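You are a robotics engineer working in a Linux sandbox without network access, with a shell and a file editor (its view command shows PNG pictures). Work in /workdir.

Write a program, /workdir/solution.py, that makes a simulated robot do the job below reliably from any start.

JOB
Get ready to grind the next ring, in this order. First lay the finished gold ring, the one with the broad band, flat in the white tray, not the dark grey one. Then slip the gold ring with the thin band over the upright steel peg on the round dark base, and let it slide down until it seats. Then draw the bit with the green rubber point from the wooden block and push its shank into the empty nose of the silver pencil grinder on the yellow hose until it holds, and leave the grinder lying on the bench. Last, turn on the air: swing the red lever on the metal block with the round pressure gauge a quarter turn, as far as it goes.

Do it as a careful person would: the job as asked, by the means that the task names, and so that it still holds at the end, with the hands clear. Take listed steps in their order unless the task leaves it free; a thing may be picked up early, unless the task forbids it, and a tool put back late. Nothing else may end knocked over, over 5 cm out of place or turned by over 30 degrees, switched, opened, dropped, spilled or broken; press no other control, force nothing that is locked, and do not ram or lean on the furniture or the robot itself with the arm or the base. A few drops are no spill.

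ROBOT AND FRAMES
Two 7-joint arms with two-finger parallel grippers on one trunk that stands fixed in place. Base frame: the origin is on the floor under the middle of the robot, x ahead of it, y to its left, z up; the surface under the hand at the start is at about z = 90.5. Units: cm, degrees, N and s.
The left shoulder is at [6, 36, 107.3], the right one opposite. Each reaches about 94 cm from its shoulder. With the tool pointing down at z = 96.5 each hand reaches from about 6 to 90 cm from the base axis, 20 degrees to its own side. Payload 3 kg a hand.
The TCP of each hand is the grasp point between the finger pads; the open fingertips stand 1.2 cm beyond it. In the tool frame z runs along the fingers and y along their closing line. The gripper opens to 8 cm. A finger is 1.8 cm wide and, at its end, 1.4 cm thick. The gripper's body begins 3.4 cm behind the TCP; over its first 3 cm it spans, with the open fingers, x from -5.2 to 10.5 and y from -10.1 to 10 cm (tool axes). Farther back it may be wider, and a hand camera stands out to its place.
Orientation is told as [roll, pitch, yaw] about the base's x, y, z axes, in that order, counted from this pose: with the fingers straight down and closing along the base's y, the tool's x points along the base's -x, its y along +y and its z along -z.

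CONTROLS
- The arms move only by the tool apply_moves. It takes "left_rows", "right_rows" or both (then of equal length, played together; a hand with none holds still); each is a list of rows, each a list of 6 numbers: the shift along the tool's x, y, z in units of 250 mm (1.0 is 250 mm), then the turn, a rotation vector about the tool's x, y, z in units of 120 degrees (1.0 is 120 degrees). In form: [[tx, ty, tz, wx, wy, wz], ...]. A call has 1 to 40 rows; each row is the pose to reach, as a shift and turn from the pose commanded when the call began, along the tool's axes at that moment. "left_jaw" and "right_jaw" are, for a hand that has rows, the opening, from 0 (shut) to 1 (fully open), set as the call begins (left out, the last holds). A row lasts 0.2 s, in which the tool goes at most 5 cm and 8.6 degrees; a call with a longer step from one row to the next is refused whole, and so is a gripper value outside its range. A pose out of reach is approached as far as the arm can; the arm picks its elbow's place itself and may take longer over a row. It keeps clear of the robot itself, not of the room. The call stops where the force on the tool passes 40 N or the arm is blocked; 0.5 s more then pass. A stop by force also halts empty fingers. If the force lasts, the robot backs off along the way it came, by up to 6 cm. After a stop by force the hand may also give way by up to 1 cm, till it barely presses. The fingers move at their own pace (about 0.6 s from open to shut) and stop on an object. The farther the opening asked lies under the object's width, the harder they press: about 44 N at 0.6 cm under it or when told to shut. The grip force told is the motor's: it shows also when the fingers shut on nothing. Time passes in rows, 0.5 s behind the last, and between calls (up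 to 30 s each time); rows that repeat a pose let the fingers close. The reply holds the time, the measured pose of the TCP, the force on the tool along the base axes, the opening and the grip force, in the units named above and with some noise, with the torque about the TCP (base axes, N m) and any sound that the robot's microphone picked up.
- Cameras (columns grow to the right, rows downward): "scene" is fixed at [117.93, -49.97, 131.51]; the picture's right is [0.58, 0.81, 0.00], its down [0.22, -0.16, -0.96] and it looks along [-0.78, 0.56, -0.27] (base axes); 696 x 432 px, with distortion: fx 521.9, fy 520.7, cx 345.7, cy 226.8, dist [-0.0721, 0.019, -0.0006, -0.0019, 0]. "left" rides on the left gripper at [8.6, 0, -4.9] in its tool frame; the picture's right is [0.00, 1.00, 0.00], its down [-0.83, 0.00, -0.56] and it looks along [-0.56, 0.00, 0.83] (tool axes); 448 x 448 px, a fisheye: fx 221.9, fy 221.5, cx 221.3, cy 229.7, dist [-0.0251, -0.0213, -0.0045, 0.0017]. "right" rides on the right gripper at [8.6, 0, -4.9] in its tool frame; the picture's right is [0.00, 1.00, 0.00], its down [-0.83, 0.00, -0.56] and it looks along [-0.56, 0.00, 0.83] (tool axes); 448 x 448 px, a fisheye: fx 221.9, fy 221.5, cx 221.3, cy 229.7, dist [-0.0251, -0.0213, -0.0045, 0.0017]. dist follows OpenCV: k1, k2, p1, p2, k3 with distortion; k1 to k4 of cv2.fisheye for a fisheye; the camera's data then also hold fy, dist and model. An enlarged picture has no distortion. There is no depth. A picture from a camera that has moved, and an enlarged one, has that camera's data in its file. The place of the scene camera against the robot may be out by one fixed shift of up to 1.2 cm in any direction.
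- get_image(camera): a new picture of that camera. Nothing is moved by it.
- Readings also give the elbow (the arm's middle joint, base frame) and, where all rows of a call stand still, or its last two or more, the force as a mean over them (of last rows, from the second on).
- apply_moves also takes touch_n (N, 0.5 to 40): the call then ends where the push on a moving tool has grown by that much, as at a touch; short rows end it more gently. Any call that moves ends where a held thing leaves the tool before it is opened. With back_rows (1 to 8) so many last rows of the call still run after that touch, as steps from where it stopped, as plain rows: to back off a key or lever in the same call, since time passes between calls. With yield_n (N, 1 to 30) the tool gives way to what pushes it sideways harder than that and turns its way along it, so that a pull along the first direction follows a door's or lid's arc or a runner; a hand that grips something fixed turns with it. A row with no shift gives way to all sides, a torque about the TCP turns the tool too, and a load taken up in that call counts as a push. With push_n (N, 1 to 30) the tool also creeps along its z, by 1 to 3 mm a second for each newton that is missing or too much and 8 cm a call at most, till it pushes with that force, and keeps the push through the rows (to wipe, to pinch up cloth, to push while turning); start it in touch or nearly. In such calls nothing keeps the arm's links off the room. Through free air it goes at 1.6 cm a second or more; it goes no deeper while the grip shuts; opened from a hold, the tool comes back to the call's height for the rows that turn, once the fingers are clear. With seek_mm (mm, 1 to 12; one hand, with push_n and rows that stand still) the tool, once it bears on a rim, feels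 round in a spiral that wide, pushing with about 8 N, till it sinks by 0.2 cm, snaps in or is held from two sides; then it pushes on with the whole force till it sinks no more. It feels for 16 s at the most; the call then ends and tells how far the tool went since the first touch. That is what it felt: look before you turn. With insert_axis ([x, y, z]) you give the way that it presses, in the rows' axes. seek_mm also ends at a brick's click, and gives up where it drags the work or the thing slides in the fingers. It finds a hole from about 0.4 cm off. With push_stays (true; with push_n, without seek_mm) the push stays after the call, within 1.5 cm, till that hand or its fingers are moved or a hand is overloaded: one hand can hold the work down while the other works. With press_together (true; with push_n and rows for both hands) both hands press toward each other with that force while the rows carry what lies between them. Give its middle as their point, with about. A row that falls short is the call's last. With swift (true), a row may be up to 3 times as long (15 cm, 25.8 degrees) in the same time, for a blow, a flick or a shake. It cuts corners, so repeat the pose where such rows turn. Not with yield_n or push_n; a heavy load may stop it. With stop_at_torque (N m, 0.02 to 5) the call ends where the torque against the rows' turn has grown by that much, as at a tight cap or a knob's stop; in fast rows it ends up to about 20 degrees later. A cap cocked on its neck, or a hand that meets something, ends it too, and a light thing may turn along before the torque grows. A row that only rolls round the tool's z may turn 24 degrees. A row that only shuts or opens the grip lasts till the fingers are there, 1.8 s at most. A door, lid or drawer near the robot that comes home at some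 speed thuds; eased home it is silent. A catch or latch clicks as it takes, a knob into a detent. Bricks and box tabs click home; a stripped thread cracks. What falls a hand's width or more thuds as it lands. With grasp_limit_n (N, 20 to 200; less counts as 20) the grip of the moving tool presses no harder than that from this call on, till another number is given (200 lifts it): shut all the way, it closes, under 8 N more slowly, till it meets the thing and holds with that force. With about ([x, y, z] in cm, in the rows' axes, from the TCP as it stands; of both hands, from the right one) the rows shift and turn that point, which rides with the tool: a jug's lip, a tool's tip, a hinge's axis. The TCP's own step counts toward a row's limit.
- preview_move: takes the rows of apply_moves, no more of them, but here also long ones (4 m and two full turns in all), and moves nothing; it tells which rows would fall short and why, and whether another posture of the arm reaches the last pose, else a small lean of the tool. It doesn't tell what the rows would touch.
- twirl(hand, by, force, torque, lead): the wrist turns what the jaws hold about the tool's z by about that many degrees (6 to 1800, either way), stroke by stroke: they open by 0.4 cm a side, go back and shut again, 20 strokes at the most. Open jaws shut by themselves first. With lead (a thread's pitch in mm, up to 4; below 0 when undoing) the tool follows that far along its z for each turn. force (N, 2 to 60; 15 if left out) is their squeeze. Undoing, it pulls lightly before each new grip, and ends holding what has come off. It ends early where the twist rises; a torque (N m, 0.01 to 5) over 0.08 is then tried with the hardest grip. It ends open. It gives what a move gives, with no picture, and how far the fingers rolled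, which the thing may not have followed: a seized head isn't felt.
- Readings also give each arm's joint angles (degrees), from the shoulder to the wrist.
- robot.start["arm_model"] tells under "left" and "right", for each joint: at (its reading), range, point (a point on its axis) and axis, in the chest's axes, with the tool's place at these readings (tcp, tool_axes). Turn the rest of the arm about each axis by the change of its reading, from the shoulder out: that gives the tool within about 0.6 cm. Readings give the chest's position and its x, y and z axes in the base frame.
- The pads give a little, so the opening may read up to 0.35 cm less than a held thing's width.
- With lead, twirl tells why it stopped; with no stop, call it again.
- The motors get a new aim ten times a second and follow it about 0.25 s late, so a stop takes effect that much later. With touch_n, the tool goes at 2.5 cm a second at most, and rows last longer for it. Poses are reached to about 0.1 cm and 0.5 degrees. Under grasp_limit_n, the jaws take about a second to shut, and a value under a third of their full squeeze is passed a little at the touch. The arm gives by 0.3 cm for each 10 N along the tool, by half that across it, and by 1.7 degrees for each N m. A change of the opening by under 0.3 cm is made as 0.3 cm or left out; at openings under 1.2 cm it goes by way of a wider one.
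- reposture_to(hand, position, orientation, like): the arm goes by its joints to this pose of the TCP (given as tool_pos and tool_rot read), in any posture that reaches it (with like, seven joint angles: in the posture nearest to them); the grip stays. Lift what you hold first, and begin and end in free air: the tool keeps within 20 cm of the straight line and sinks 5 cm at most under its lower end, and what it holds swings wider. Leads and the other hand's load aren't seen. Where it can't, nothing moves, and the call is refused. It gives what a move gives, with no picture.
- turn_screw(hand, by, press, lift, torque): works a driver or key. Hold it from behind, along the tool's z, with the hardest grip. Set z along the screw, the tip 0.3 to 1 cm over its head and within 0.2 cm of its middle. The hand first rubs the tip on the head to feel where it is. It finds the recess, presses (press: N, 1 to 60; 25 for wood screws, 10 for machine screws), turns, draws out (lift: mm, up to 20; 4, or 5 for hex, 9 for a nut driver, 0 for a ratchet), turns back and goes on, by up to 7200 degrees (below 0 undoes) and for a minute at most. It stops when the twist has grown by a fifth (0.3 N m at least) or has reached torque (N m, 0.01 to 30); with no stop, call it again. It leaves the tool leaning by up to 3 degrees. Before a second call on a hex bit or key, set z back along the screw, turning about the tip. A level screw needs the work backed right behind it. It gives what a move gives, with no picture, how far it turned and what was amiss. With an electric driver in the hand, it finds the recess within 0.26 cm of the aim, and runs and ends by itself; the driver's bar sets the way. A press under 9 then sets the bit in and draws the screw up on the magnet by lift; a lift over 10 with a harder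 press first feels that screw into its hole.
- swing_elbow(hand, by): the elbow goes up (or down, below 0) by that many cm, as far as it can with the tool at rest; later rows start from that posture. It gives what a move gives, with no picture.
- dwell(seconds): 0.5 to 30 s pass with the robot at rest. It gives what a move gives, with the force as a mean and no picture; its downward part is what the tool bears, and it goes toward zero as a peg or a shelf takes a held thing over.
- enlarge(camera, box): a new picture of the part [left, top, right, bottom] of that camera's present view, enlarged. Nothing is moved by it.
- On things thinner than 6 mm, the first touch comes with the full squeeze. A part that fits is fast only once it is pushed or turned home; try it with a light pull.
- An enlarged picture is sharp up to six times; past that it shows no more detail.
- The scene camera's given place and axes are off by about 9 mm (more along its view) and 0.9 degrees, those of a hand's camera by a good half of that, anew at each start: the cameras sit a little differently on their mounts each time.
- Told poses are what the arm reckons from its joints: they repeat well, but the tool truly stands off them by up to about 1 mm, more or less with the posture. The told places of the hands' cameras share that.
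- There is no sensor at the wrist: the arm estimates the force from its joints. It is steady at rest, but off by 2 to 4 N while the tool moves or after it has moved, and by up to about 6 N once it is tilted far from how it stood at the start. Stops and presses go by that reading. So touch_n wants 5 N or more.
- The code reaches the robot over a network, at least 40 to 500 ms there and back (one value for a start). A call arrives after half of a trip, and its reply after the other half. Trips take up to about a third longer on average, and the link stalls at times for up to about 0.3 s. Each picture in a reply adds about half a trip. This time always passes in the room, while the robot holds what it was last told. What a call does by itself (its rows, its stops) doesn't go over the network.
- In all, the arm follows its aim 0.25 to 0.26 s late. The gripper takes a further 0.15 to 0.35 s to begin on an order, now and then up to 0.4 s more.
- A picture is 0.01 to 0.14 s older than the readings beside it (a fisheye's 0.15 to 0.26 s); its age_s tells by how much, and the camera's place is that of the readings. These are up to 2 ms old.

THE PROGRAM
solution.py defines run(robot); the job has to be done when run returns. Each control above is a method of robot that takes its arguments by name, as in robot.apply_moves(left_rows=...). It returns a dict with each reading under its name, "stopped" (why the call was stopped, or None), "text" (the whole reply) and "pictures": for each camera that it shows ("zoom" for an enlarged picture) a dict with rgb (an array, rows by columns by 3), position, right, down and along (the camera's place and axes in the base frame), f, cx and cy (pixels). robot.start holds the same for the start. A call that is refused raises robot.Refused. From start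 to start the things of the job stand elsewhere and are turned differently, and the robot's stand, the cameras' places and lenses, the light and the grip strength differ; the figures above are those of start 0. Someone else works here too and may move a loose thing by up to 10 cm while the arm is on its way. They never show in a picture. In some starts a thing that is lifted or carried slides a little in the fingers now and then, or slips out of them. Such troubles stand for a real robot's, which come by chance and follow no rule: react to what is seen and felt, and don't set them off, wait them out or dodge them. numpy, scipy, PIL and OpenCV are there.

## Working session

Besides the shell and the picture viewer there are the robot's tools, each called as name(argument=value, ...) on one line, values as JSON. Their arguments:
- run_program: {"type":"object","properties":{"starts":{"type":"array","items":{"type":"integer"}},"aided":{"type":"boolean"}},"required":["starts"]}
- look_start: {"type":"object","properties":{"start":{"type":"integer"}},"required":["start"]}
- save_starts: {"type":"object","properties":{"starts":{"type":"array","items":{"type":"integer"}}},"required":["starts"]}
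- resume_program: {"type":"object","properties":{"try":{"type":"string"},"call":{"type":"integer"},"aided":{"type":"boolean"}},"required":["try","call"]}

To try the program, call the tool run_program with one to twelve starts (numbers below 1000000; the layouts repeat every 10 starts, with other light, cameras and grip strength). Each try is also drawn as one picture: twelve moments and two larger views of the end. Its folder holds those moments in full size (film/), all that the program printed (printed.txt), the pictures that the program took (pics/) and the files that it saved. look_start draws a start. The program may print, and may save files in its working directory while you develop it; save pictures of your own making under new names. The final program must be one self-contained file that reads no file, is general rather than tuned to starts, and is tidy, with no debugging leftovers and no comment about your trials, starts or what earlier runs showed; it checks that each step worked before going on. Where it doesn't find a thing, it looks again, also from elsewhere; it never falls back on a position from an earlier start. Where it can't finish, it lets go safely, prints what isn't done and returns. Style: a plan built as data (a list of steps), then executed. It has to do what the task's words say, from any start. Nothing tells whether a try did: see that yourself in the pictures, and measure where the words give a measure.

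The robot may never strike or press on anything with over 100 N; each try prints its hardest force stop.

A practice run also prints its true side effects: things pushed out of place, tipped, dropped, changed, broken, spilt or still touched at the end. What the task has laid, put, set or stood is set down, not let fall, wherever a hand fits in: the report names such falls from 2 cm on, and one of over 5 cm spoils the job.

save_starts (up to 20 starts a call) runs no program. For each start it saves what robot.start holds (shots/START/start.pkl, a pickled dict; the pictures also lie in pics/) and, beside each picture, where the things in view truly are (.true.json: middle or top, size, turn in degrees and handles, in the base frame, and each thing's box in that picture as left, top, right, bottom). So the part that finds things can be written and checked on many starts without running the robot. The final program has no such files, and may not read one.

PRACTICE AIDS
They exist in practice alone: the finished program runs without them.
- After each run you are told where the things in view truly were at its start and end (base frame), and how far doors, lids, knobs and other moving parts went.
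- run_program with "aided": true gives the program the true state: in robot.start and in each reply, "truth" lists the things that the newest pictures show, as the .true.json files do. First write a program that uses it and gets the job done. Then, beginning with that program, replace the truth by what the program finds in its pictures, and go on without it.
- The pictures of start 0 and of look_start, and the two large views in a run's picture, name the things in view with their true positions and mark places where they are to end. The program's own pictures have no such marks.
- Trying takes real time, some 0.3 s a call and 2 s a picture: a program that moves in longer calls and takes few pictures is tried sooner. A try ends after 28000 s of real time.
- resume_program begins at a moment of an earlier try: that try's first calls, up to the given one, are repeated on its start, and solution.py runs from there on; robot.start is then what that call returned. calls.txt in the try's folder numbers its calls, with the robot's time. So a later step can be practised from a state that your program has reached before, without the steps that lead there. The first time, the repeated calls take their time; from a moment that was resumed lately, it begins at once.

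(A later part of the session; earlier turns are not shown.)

```bash
cd /workdir && sed -n 1,520p solution.py
```

```text
"""Gets the bench ready for grinding: lays the broad ring in the white tray, slips the thin ring over the peg, pushes
the green bit into the pencil grinder and turns on the air. Units are cm, degrees and N, in the robot's base frame."""

import copy
from collections import namedtuple
from itertools import product

import cv2
import numpy as np
from scipy.optimize import least_squares
from scipy.spatial.transform import Rotation

BENCH_Z = 90.5


class Setback(Exception):
    """Something didn't work out this time."""


def require(condition, otherwise):
    if not condition:
        raise Setback(otherwise)


# ---------------------------------------------------------------- geometry

SIDEWAYS, UP = np.array([0.0, 1.0, 0.0]), np.array([0.0, 0.0, 1.0])
FINGERS_DOWN = np.diag([-1.0, 1.0, -1.0])


def unit(v):
    v = np.asarray(v, float)
    return v / np.linalg.norm(v, axis=-1, keepdims=True)


def spin(axis, degrees):
    return Rotation.from_rotvec(unit(axis) * degrees, degrees=True).as_matrix()


def facing(yaw=0.0, lean=0.0, roll=0.0):
    """Tool axes with the fingers leaning `lean` degrees towards the heading `yaw`."""
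    return Rotation.from_euler("xyz", [roll, -lean, yaw], degrees=True).as_matrix() @ FINGERS_DOWN


def heading(v):
    return float(np.degrees(np.arctan2(v[1], v[0])))


def along(yaw):
    return np.array([np.cos(np.radians(yaw)), np.sin(np.radians(yaw)), 0.0])


def wrap(degrees, period=360.0):
    return (degrees + period / 2) % period - period / 2


def angle_between(a, b):
    return float(np.degrees(np.arccos(np.clip(unit(a) @ unit(b), -1, 1))))


def across(axis):
    """Two unit vectors square to `axis` and to each other."""
    a = unit(np.cross(axis, UP if abs(axis[2]) < 0.9 else [1.0, 0.0, 0.0]))
    return a, np.cross(axis, a)


def frame_of(first, second):
    """Axes whose x lies along `first` and whose y lies as near to `second` as it can."""
    third = unit(np.cross(first, second))
    return np.stack([unit(first), np.cross(third, unit(first)), third], 1)


def turn_onto(start, goal):
    """The least turn that brings one direction onto another."""
    return Rotation.align_vectors([goal], [start])[0].as_matrix()


def at_height(point, z):
    return np.array([point[0], point[1], z], float)


def apart(a, b):
    """Distance on the bench's plan."""
    return float(np.hypot(a[0] - b[0], a[1] - b[1]))


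# ---------------------------------------------------------------- pictures

class View:
    """A picture with its camera; `mount` corrects the camera's told pose, and `cast` is the bench's tone in it."""

    def __init__(self, picture, mount=None, cast=0.0):
        self.picture, self.cast, self._slopes = picture, cast, {}
        self.rgb = picture["rgb"]
        self.focal = np.array([picture["f"], picture.get("fy", picture["f"])], float)
        self.middle = np.array([picture["cx"], picture["cy"]], float)
        self.fisheye = picture["dist"] if picture.get("model") == "fisheye" else None
        told = np.array([picture[k] for k in ("right", "down", "along")], float)
        mount = np.zeros(6) if mount is None else mount
        self.eye = np.array(picture["position"], float) + mount[:3] @ told
        self.axes = Rotation.from_rotvec(mount[3:], degrees=True).as_matrix() @ told

    def seen_from(self, place, axes):
        """The same view in the frame of a tool at this pose."""
        view = copy.copy(self)
        view.eye, view.axes = (self.eye - place) @ axes, self.axes @ axes
        return view

    def _stretch(self, angle):
        return np.polyval([*self.fisheye[::-1], 1.0], angle * angle)

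    def project(self, points):
        local = (np.asarray(points, float) - self.eye) @ self.axes.T
        if self.fisheye is None:
            return local[..., :2] / np.maximum(local[..., 2:], 1e-6) * self.focal + self.middle
        side = np.maximum(np.hypot(local[..., 0], local[..., 1]), 1e-9)
        angle = np.minimum(np.arctan2(side, local[..., 2]), 1.4)
        return local[..., :2] * (angle * self._stretch(angle) / side)[..., None] * self.focal + self.middle

    def rays(self, pixels):
        flat = (np.asarray(pixels, float) - self.middle) / self.focal
        if self.fisheye is None:
            return unit(np.concatenate([flat, np.ones_like(flat[..., :1])], -1) @ self.axes)
        bent = np.maximum(np.linalg.norm(flat, axis=-1, keepdims=True), 1e-9)
        angle = bent
        for _ in range(10):
            angle = bent / self._stretch(angle)
        return np.concatenate([flat * np.sin(angle) / bent, np.cos(angle)], -1) @ self.axes

    def on_level(self, pixels, z):
        """Where the rays through these pixels meet the level plane at height z."""
        rays = self.rays(pixels)
        return self.eye + rays * (z - self.eye[2]) / np.minimum(rays[..., 2:], -1e-3)

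    def shows(self, pixels, margin=2):
        """Whether pixels lie in the picture; in a whole fisheye, also clear of the hand's own parts."""
        u, v = pixels[..., 0], pixels[..., 1]
        rows, columns = self.rgb.shape[:2]
        inside = (u >= margin) & (u < columns - margin) & (v >= margin) & (v < rows - margin)
        if self.fisheye is not None:
            radius = np.linalg.norm((pixels - self.middle) / self.focal, axis=-1)
            inside &= (radius < 0.97) & (v < self.middle[1] + 0.2 * self.focal[1])
        return inside

    def slopes(self, colour, scale):
        """Slopes of a colour's tint and of the brightness, along rows, then columns; a clean step gives its height."""
        if (colour, scale) not in self._slopes:
            smooth = blur(np.dstack([tint(colour, tones(self.rgb) - self.cast), tones(self.rgb)[..., 2]]), scale)
            down, right = np.gradient(smooth, axis=(0, 1))
            self._slopes[colour, scale] = np.dstack([right, down]) * np.float32(2.5 * np.hypot(scale, 1))
        return self._slopes[colour, scale]

    def sample(self, points):
        """Colours at an array of points in the room, and which of them the picture shows."""
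        pixels = self.project(points).astype(np.float32)
        colours = cv2.remap(self.rgb, pixels[..., 0], pixels[..., 1], cv2.INTER_CUBIC, borderMode=cv2.BORDER_REPLICATE)
        return colours, self.shows(pixels)

    def tint(self, colour, points):
        return tint(colour, tones(self.sample(points)[0]) - self.cast)


class Plan:
    """A level grid at height z, on which pictures are laid out as if seen from straight above."""

    def __init__(self, middle, half, cell, z):
        self.cell, self.z = cell, z
        half = np.broadcast_to(half, 2)
        self.corner = np.array(middle[:2], float) - half
        self.shape = tuple(int(round(2 * h / cell)) + 1 for h in half)
        rows, columns = np.indices(self.shape)
        self.points = self.point(np.stack([columns, rows], -1))

    def point(self, pixels):
        xy = self.corner + np.asarray(pixels, float)[..., ::-1] * self.cell
        return np.concatenate([xy, np.full_like(xy[..., :1], self.z)], -1)

    def draw(self, view):
        return view.sample(self.points)


def blur(image, sigma):
    return cv2.GaussianBlur(np.asarray(image, np.float32), (0, 0), sigma)


def disc(radius):
    size = 2 * int(round(radius)) + 1
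    return cv2.getStructuringElement(cv2.MORPH_ELLIPSE, (size, size))


def shrunk(mask, radius):
    return cv2.erode(mask.astype(np.uint8), disc(radius), borderValue=0) > 0


def grown(mask, radius):
    return cv2.dilate(mask.astype(np.uint8), disc(radius)) > 0


def ramp(values, low, high):
    return np.clip((values - low) / (high - low), 0, 1)


def tones(rgb):
    """Red over green, green over blue, and brightness, all as logarithms."""
    logs = np.log(np.asarray(rgb, np.float32) + 6)
    return np.stack([logs[..., 0] - logs[..., 1], logs[..., 1] - logs[..., 2], logs.mean(-1)], -1)


def tint(name, tone):
    """How well each pixel fits a named colour, up to 1, from its tones less those of the bench."""
    red, yellow, light = np.moveaxis(np.float32(tone), -1, 0)
    if name == "gold":
        return ramp(red, 0.02, 0.17) * ramp(red, 0.6, 0.4) * ramp(yellow, 0.75, 0.5) * ramp(yellow, -0.06, 0.06)
    if name == "green":
        return ramp(red, -0.08, -0.5) * ramp(yellow, 0.0, 0.2)
    if name == "red":
        return ramp(red, 0.15, 0.8) * ramp(yellow, 0.4, 0.2)
    if name == "yellow":
        return ramp(yellow, 0.3, 0.9) * ramp(np.abs(red), 0.4, 0.25)
    if name == "white":
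        return ramp(red - yellow, 0.0, 0.05) * ramp(np.hypot(red, yellow), 0.2, 0.14) * ramp(light, -0.8, -0.45)
    if name == "warm":
        return ramp(red, 0.0, 0.15)
    if name == "brown":
        return ramp(red, 0.22, 0.4)
    if name == "cold":
        return ramp(red, -0.15, -0.5)
    if name == "grey":
        return ramp(np.hypot(red, yellow), 0.3, 0.15)
    if name == "edge":
        return ramp(np.hypot(*np.gradient(light)), 0.02, 0.1)
    return ramp(light, -0.3, -1.3) * ramp(np.hypot(red, yellow), 0.7, 0.4)


# ---------------------------------------------------------------- where a hand's camera really sits

def texture(plan, view):
    colours, shown = plan.draw(view)
    grey = tones(colours)[..., 2]
    return np.clip(blur(grey, 1.0) - blur(grey, 6.0), -0.12, 0.12), shown


def matched_marks(plan, views, reach):
    """Marks on the bench that several views share: rows of (mark, view, pixel column, pixel row)."""
    half = 14
    layers = [texture(plan, view) for view in views]
    usable = [shrunk(shown, half + reach + 2) for _, shown in layers]
    rows, mark = [], 0
    for first, (layer, _) in enumerate(layers):
        corners = cv2.goodFeaturesToTrack(layer, 120, 0.003, 14, mask=usable[first].astype(np.uint8), blockSize=11)
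        for u, v in ([] if corners is None else corners[:, 0].astype(int)):
            patch = layer[v - half:v + half + 1, u - half:u + half + 1]
            seen = [(first, np.array([u, v], float))]
            for other, (image, _) in enumerate(layers):
                wide = half + reach
                window = image[max(v - wide, 0):v + wide + 1, max(u - wide, 0):u + wide + 1]
                if other == first or not usable[other][v, u] or window.shape != (2 * wide + 1,) * 2:
                    continue
                score = cv2.matchTemplate(window, patch, cv2.TM_CCOEFF_NORMED)
                j, i = np.unravel_index(score.argmax(), score.shape)
                if score[j, i] > 0.8 and 0 < i < 2 * reach and 0 < j < 2 * reach:
                    offset = [i + peak_offset(score[j, i - 1:i + 2]), j + peak_offset(score[j - 1:j + 2, i])]
                    seen.append((other, np.array([u, v]) + offset - reach))
            if len(seen) > 2:
                rows += [(mark, k, *views[k].project(plan.point(pixel))) for k, pixel in seen]
                mark += 1
    return np.array(rows).reshape(-1, 4)


def peak_offset(three):
    bend = three[0] - 2 * three[1] + three[2]
    return 0.5 * (three[0] - three[2]) / bend if bend < 0 else 0.0


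def fit_mount(pictures, middle):
    """The camera's shift and turn on its mount, and the bench's height, that make all pictures agree."""
    guess = np.r_[np.zeros(6), BENCH_Z]
    prior, spread = guess.copy(), np.array([0.7, 0.7, 1.2, 0.6, 0.6, 0.6, 0.3])
    for reach in (24, 10, 5):
        plan = Plan(middle, 22.0, 0.1, guess[6])
        rows = matched_marks(plan, [View(p, guess[:6]) for p in pictures], reach)
        require(len(rows) >= 60, "the bench shows too few marks")
        marks, owners = rows[:, 0].astype(int), rows[:, 1].astype(int)
        counts = np.bincount(marks)

        def misses(x):
            spots = np.zeros((len(rows), 2))
            for k, picture in enumerate(pictures):
                spots[owners == k] = View(picture, x[:6]).on_level(rows[owners == k, 2:], x[6])[:, :2]
            means = np.stack([np.bincount(marks, spots[:, i]) / counts for i in (0, 1)], -1)
            return np.r_[(spots - means[marks]).ravel() / 0.03, (x - prior) / spread]

        for scale in (10.0, 3.0, 1.0):
            guess = least_squares(misses, guess, loss="cauchy", f_scale=scale).x
    require(np.median(np.abs(misses(guess))) < 3, "the pictures of the bench don't agree")
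    return guess[:6], float(guess[6])


def bench_tone(views, middle):
    plan = Plan(middle, 8.0, 0.5, BENCH_Z)
    return np.median(np.concatenate([tones(colours[shown]) for colours, shown in map(plan.draw, views)]), 0)


# ---------------------------------------------------------------- fitting a shape's outline to pictures
# A shape is a function from its parameters to a list of parts (sections, colour). The sections are an array of
# cross-sections, each a ring of points; what lies between two neighbours is convex. The colour is one of tint's
# names, "steel" for a part known by its edges alone, or None for a part that only hides those before it in the list.

def hulls(pixels):
    """For each two neighbouring sections, the indices of their outline's corners among all the part's points."""
    count = pixels.shape[1]
    return [cv2.convexHull(pixels[k:k + 2].reshape(-1, 2).astype(np.float32), returnPoints=False)[:, 0] + k * count
            for k in range(len(pixels) - 1)]


def silhouette(view, sections):
    pixels = np.clip(view.project(sections), -2000, 2000)
    mask = np.zeros(view.rgb.shape[:2], np.uint8)
    for hull in hulls(pixels):
        cv2.fillConvexPoly(mask, np.round(pixels.reshape(-1, 2)[hull] * 16).astype(np.int32), 1, shift=4)
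    return mask > 0


def lookup(image, pixels):
    pixels = np.atleast_3d(pixels.T).T.astype(np.float32)
    return cv2.remap(image, pixels[..., 0], pixels[..., 1], cv2.INTER_LINEAR)


class Outline:
    """Evenly spaced points on the visible outline of one part in one view."""

    def __init__(self, view, parts, number, spacing=5.0):
        self.view, self.number, self.colour = view, number, parts[number][1]
        pixels = view.project(parts[number][0])
        flat, corners = pixels.reshape(-1, 2), hulls(pixels)
        first, last = np.concatenate(corners), np.concatenate([np.roll(hull, -1) for hull in corners])
        lengths = np.clip(np.linalg.norm(flat[last] - flat[first], axis=1), 1e-6, 600)
        ends = np.cumsum(lengths)
        marks = np.arange(0, ends[-1], spacing)
        side = np.searchsorted(ends, marks, "right")
        first, last, share = first[side], last[side], 1 - ((ends[side] - marks) / lengths[side])[:, None]
        points = flat[first] * (1 - share) + flat[last] * share
        normals = unit((flat[last] - flat[first])[:, ::-1] * [1, -1] + 1e-9)
        own = silhouette(view, parts[number][0]).astype(np.float32)
        free = (lookup(own, points + 1.8 * normals)[0] < 0.5) & view.shows(points, 4)
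        for sections, _ in parts[number + 1:]:
            free &= lookup(grown(silhouette(view, sections), 3).astype(np.float32), points)[0] < 0.5
        self.first, self.last, self.share, self.normals = first[free], last[free], share[free], normals[free]

    def pixels(self, parts):
        points = parts[self.number][0].reshape(-1, 3)
        return self.view.project(points[self.first] * (1 - self.share) + points[self.last] * self.share)

    def steps(self, pixels, scale):
        """How much the part's colour, and the brightness, change across the outline at these pixels."""
        slopes = lookup(self.view.slopes(self.colour, scale), pixels)
        rise = slopes[..., :2] * self.normals[:, :1] + slopes[..., 2:] * self.normals[:, 1:]
        return -rise[..., 0], np.abs(rise[..., 1])

    def strength(self, pixels, scale):
        colour, light = self.steps(pixels, scale)
        if self.colour == "steel":
            return np.log1p(np.minimum(light, 0.8) / 0.1)
        return 1.6 * np.log1p(np.maximum(colour, 0) / 0.3) + 0.4 * np.log1p(np.minimum(light, 0.8) / 0.1)


def fit_outline(shape, start, spread, views, coarsest=12.0):
    """The parameters, near `start` by about `spread`, whose outline lies best on the pictures' edges, and the share
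    of the outline that has an edge under it. The search narrows from `coarsest` pixels to a fraction of one."""
    start, spread = np.array(start, float), np.array(spread, float)
    best, chance = start, np.random.default_rng(0)
    for width in np.geomspace(coarsest, 0.6, 7):
        parts = shape(best)
        outlines = [Outline(view, parts, k) for view in views for k, (_, colour) in enumerate(parts) if colour]
        outlines = [outline for outline in outlines if len(outline.normals)]
        if sum(len(outline.normals) for outline in outlines) < 12:
            return best, 0.0
        nudged = [shape(best + nudge) for nudge in np.diag(spread * 0.01)]
        pixels = [outline.pixels(parts) for outline in outlines]
        motion = [np.stack([o.pixels(n) - p for n in nudged]) * 100 for o, p in zip(outlines, pixels)]
        outward = np.concatenate([(m * o.normals).sum(-1) for m, o in zip(motion, outlines)], 1)
        stiffness = outward @ outward.T / outward.shape[1] / width ** 2 + np.eye(len(start))
        tries = chance.multivariate_normal(np.zeros(len(start)), np.linalg.inv(stiffness), 1200) * 0.8
        scale = max(0.8, round(0.35 * width))
        score = sum(outline.strength(at + np.tensordot(tries, moves, 1), scale).sum(1)
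                    for outline, at, moves in zip(outlines, pixels, motion))
        score = 150 * score / outward.shape[1] - 0.5 * ((tries + (best - start) / spread) ** 2).sum(1)
        weights = np.exp(score - score.max())
        best = best + spread * (weights @ tries) / weights.sum()
    backed = []
    for outline in outlines:
        near = outline.pixels(shape(best)) + np.arange(-2, 3)[:, None, None] * outline.normals
        colour, light = outline.steps(near, 1)
        backed.append((light > 0.08 if outline.colour == "steel" else colour > 0.2).any(0))
    return best, float(np.concatenate(backed).mean())


# ---------------------------------------------------------------- the shapes of the things (cm)

BROAD_BAND, THIN_BAND = 0.64, 0.385
TRAY_FLOOR, PEG_BASE, PEG_HEIGHT = 0.35, 1.88, 8.52
BIT_HEAD, BIT_STANDING, BIT_LENGTH = 1.68, 2.9, 4.07


def turned(origin, axis, profile, sides=32):
    """Sections of a turned part; the profile holds (distance along the axis, radius)."""
    axis, profile = unit(axis), np.array(profile, float)
    a, b = across(axis)
    angles = np.linspace(0, 2 * np.pi, sides, endpoint=False)[:, None]
    return origin + profile[:, :1, None] * axis + profile[:, 1:, None] * (np.cos(angles) * a + np.sin(angles) * b)


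def ring_sections(middle, axis, band):
    angles = np.linspace(0, 2 * np.pi, 12, endpoint=False)
    squared = [np.sign(v) * np.abs(v) ** (2 / 3) for v in (np.sin(angles), np.cos(angles))]
    sections = turned(middle, axis, np.stack([band / 2 * squared[0], 0.9 + 0.097 * squared[1]], 1), 40).swapaxes(0, 1)
    return np.concatenate([sections, sections[:1]])


def block(middle, axes, half):
    corners = np.array([[[x, y, z] for y, z in ((-1, -1), (-1, 1), (1, 1), (1, -1))] for x in (-1, 1)])
    return middle + (corners * half) @ axes.T


def finger_parts(place, axes, opening):
    middles = [place + axes @ [0, side * (opening / 2 + 0.7), 0.2] for side in (-1, 1)]
    return [(block(middle, axes, [0.9, 0.7, 1.05]), None) for middle in middles]


def tilted(axis, by):
    """An axis, leant by two small amounts square to it."""
    return unit(axis + np.asarray(by) @ across(axis))


def peg_parts(foot):
    dome = [(PEG_HEIGHT - 0.34 + 0.34 * np.sin(a), 0.27 + 0.34 * np.cos(a)) for a in np.radians([0, 30, 60, 90])]
    return [(turned(foot, UP, [(0, 3.55), (PEG_BASE - 0.15, 3.55), (PEG_BASE, 3.4)], 48), "dark"),
            (turned(foot, UP, [(PEG_BASE, 0.98), *dome]), "steel")]


def tray_parts(foot, yaw):
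    angles = np.radians(np.linspace(0, 90, 5) + 90 * np.arange(4)[:, None]).ravel()
    corners = np.repeat([[1, 1], [-1, 1], [-1, -1], [1, -1]], 5, 0)
    rims = [np.c_[corners * (np.array([5.9, 3.9]) - inset) + np.c_[np.cos(angles), np.sin(angles)], np.full(20, z)]
            for inset, z in ((0.4, 0.0), (0.0, 1.5))]
    return [(foot + np.array(rims) @ spin(UP, yaw).T, "steel")]


def bit_parts(point, axis, length):
    """`point` is the tip of the green head, and `axis` runs from there down the shank."""
    return [(turned(point, axis, [(BIT_HEAD, 0.15), (length, 0.15)], 16), "steel"),
            (turned(point, axis, [(0, 0.095), (0.69, 0.31), (BIT_HEAD, 0.31)], 24), "green")]


def nose_parts(tip, axis, length=5.0):
    """The grinder's front end; `axis` runs out of the nose."""
    return [(turned(tip, axis, [(-length, 0.8), (-2.17, 0.8), (-1.87, 0.61), (-1.4, 0.61)]), "steel"),
            (turned(tip, axis, [(-1.4, 0.775), (-0.98, 0.775), (-0.9, 0.7)]), "dark"),
            (turned(tip, axis, [(-0.9, 0.41), (0, 0.41)]), "dark")]


def grinder_parts(tip, axis):
    tail = [(-14.9, 0.5), (-14.5, 0.68), (-12.55, 0.72), (-12.5, 0.52), (-10.7, 0.8), (-10.4, 0.86), (-8.7, 0.86)]
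    return [(turned(tip, axis, [(-15.6, 0.3), (-14.9, 0.3)], 16), "yellow"), (turned(tip, axis, tail, 16), "steel"),
            *nose_parts(tip, axis, 8.7)]


def lever_parts(middle, yaw):
    return [(block(middle, spin(UP, yaw), [2.83, 0.54, 0.24]), "red")]


# ---------------------------------------------------------------- searching the bench

def hoop(inner, outer):
    return lambda u, v: (np.hypot(u, v) >= inner) & (np.hypot(u, v) <= outer)


def arc(inner, outer, yaw):
    return lambda u, v: hoop(inner, outer)(u, v) & (np.abs(wrap(np.degrees(np.arctan2(v, u)) - yaw)) <= 45)


def bars(start, end, inner, outer):
    return lambda u, v: (u >= start) & (u <= end) & (np.abs(v) >= inner) & (np.abs(v) <= outer)


def border(length, width, breadth):
    return lambda u, v: np.abs(np.maximum(np.abs(u) - length, np.abs(v) - width) - breadth / 2) <= breadth / 2


# How a thing looks from above: at which height over the bench, its reach from its origin, the headings to try, and
# its signs. A sign is a colour, a region, and the colour's shares of that region that count as worst and as best.
Pattern = namedtuple("Pattern", "height reach headings signs")
RING = Pattern(0.3, 2.3, [0], [("warm", hoop(0.65, 1.1), 0.08, 0.6), ("warm", hoop(1.5, 2.3), 0.55, 0.0),
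                               ("warm", hoop(0, 0.4), 0.95, 0.45), ("brown", hoop(0, 2.3), 0.15, 0.0),
                               ("cold", hoop(0, 2.3), 0.5, 0.0), ("yellow", hoop(0, 1.1), 0.2, 0.0),
                               *[("warm", arc(0.65, 1.1, yaw), -0.06, 0.15) for yaw in (0, 90, 180, 270)]])
PEG = Pattern(1.8, 6.0, [0], [("dark", hoop(0, 3.3), 0.15, 0.7), ("dark", hoop(4.4, 6.0), 0.45, 0.0),
                              ("edge", hoop(3.2, 4.0), 0.1, 0.7), ("cold", hoop(0, 6.0), 0.25, 0.0)])
TRAY = Pattern(1.2, 11.0, range(-90, 90, 6), [("white", bars(-6.4, 6.4, 0, 4.4), 0.2, 0.9),
                                              ("white", border(7.2, 5.2, 1.5), 0.8, 0.0),
                                              ("edge", border(6.4, 4.4, 0.8), 0.0, 0.8)])
BIT = Pattern(4.2, 2.5, [0], [("green", hoop(0, 0.4), 0.05, 0.9), ("cold", hoop(1.8, 2.5), 0.45, 0.0)])
FALLEN_BIT = BIT._replace(height=0.3)
GRINDER = Pattern(0.9, 17.0, range(0, 360, 3),
                  [("edge", bars(-14, 0, 0, 0.9), 0.3, 1.0), ("edge", bars(-14, -2, 1.6, 2.6), 1.0, 0.0),
                   ("grey", bars(-14.4, -1, 0, 0.7), 0.75, 1.0), ("yellow", bars(-16.2, -15.3, 0, 0.3), 0.1, 0.9),
                   ("yellow", bars(-14.6, -13, 0, 1.4), 0.12, 0.0)])
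LEVER = Pattern(6.4, 5.0, range(0, 180, 6), [("red", bars(-2.6, 2.6, 0, 0.4), 0.3, 1.0),
                                             ("red", border(3.3, 1.0, 1.2), 0.2, 0.0)])
CLEARING = Pattern(0.0, 12.0, [0], [("edge", hoop(0, 6), 0.5, 0.0), ("grey", hoop(0, 9), 0.8, 1.0),
                                    ("dark", hoop(0, 12), 0.25, 0.0), ("white", hoop(0, 9), 0.6, 0.0)])


def chart(views, plan):
    """The tones on a plan, each cell drawn mostly from the nearest camera that shows it."""
    total, weights = 0.0, 1e-9
    for view in views:
        colours, shown = plan.draw(view)
        weight = (shown * (30 / np.linalg.norm(plan.points - view.eye, axis=-1)) ** 8)[..., None]
        total, weights = total + (tones(colours) - view.cast) * weight, weights + weight
```

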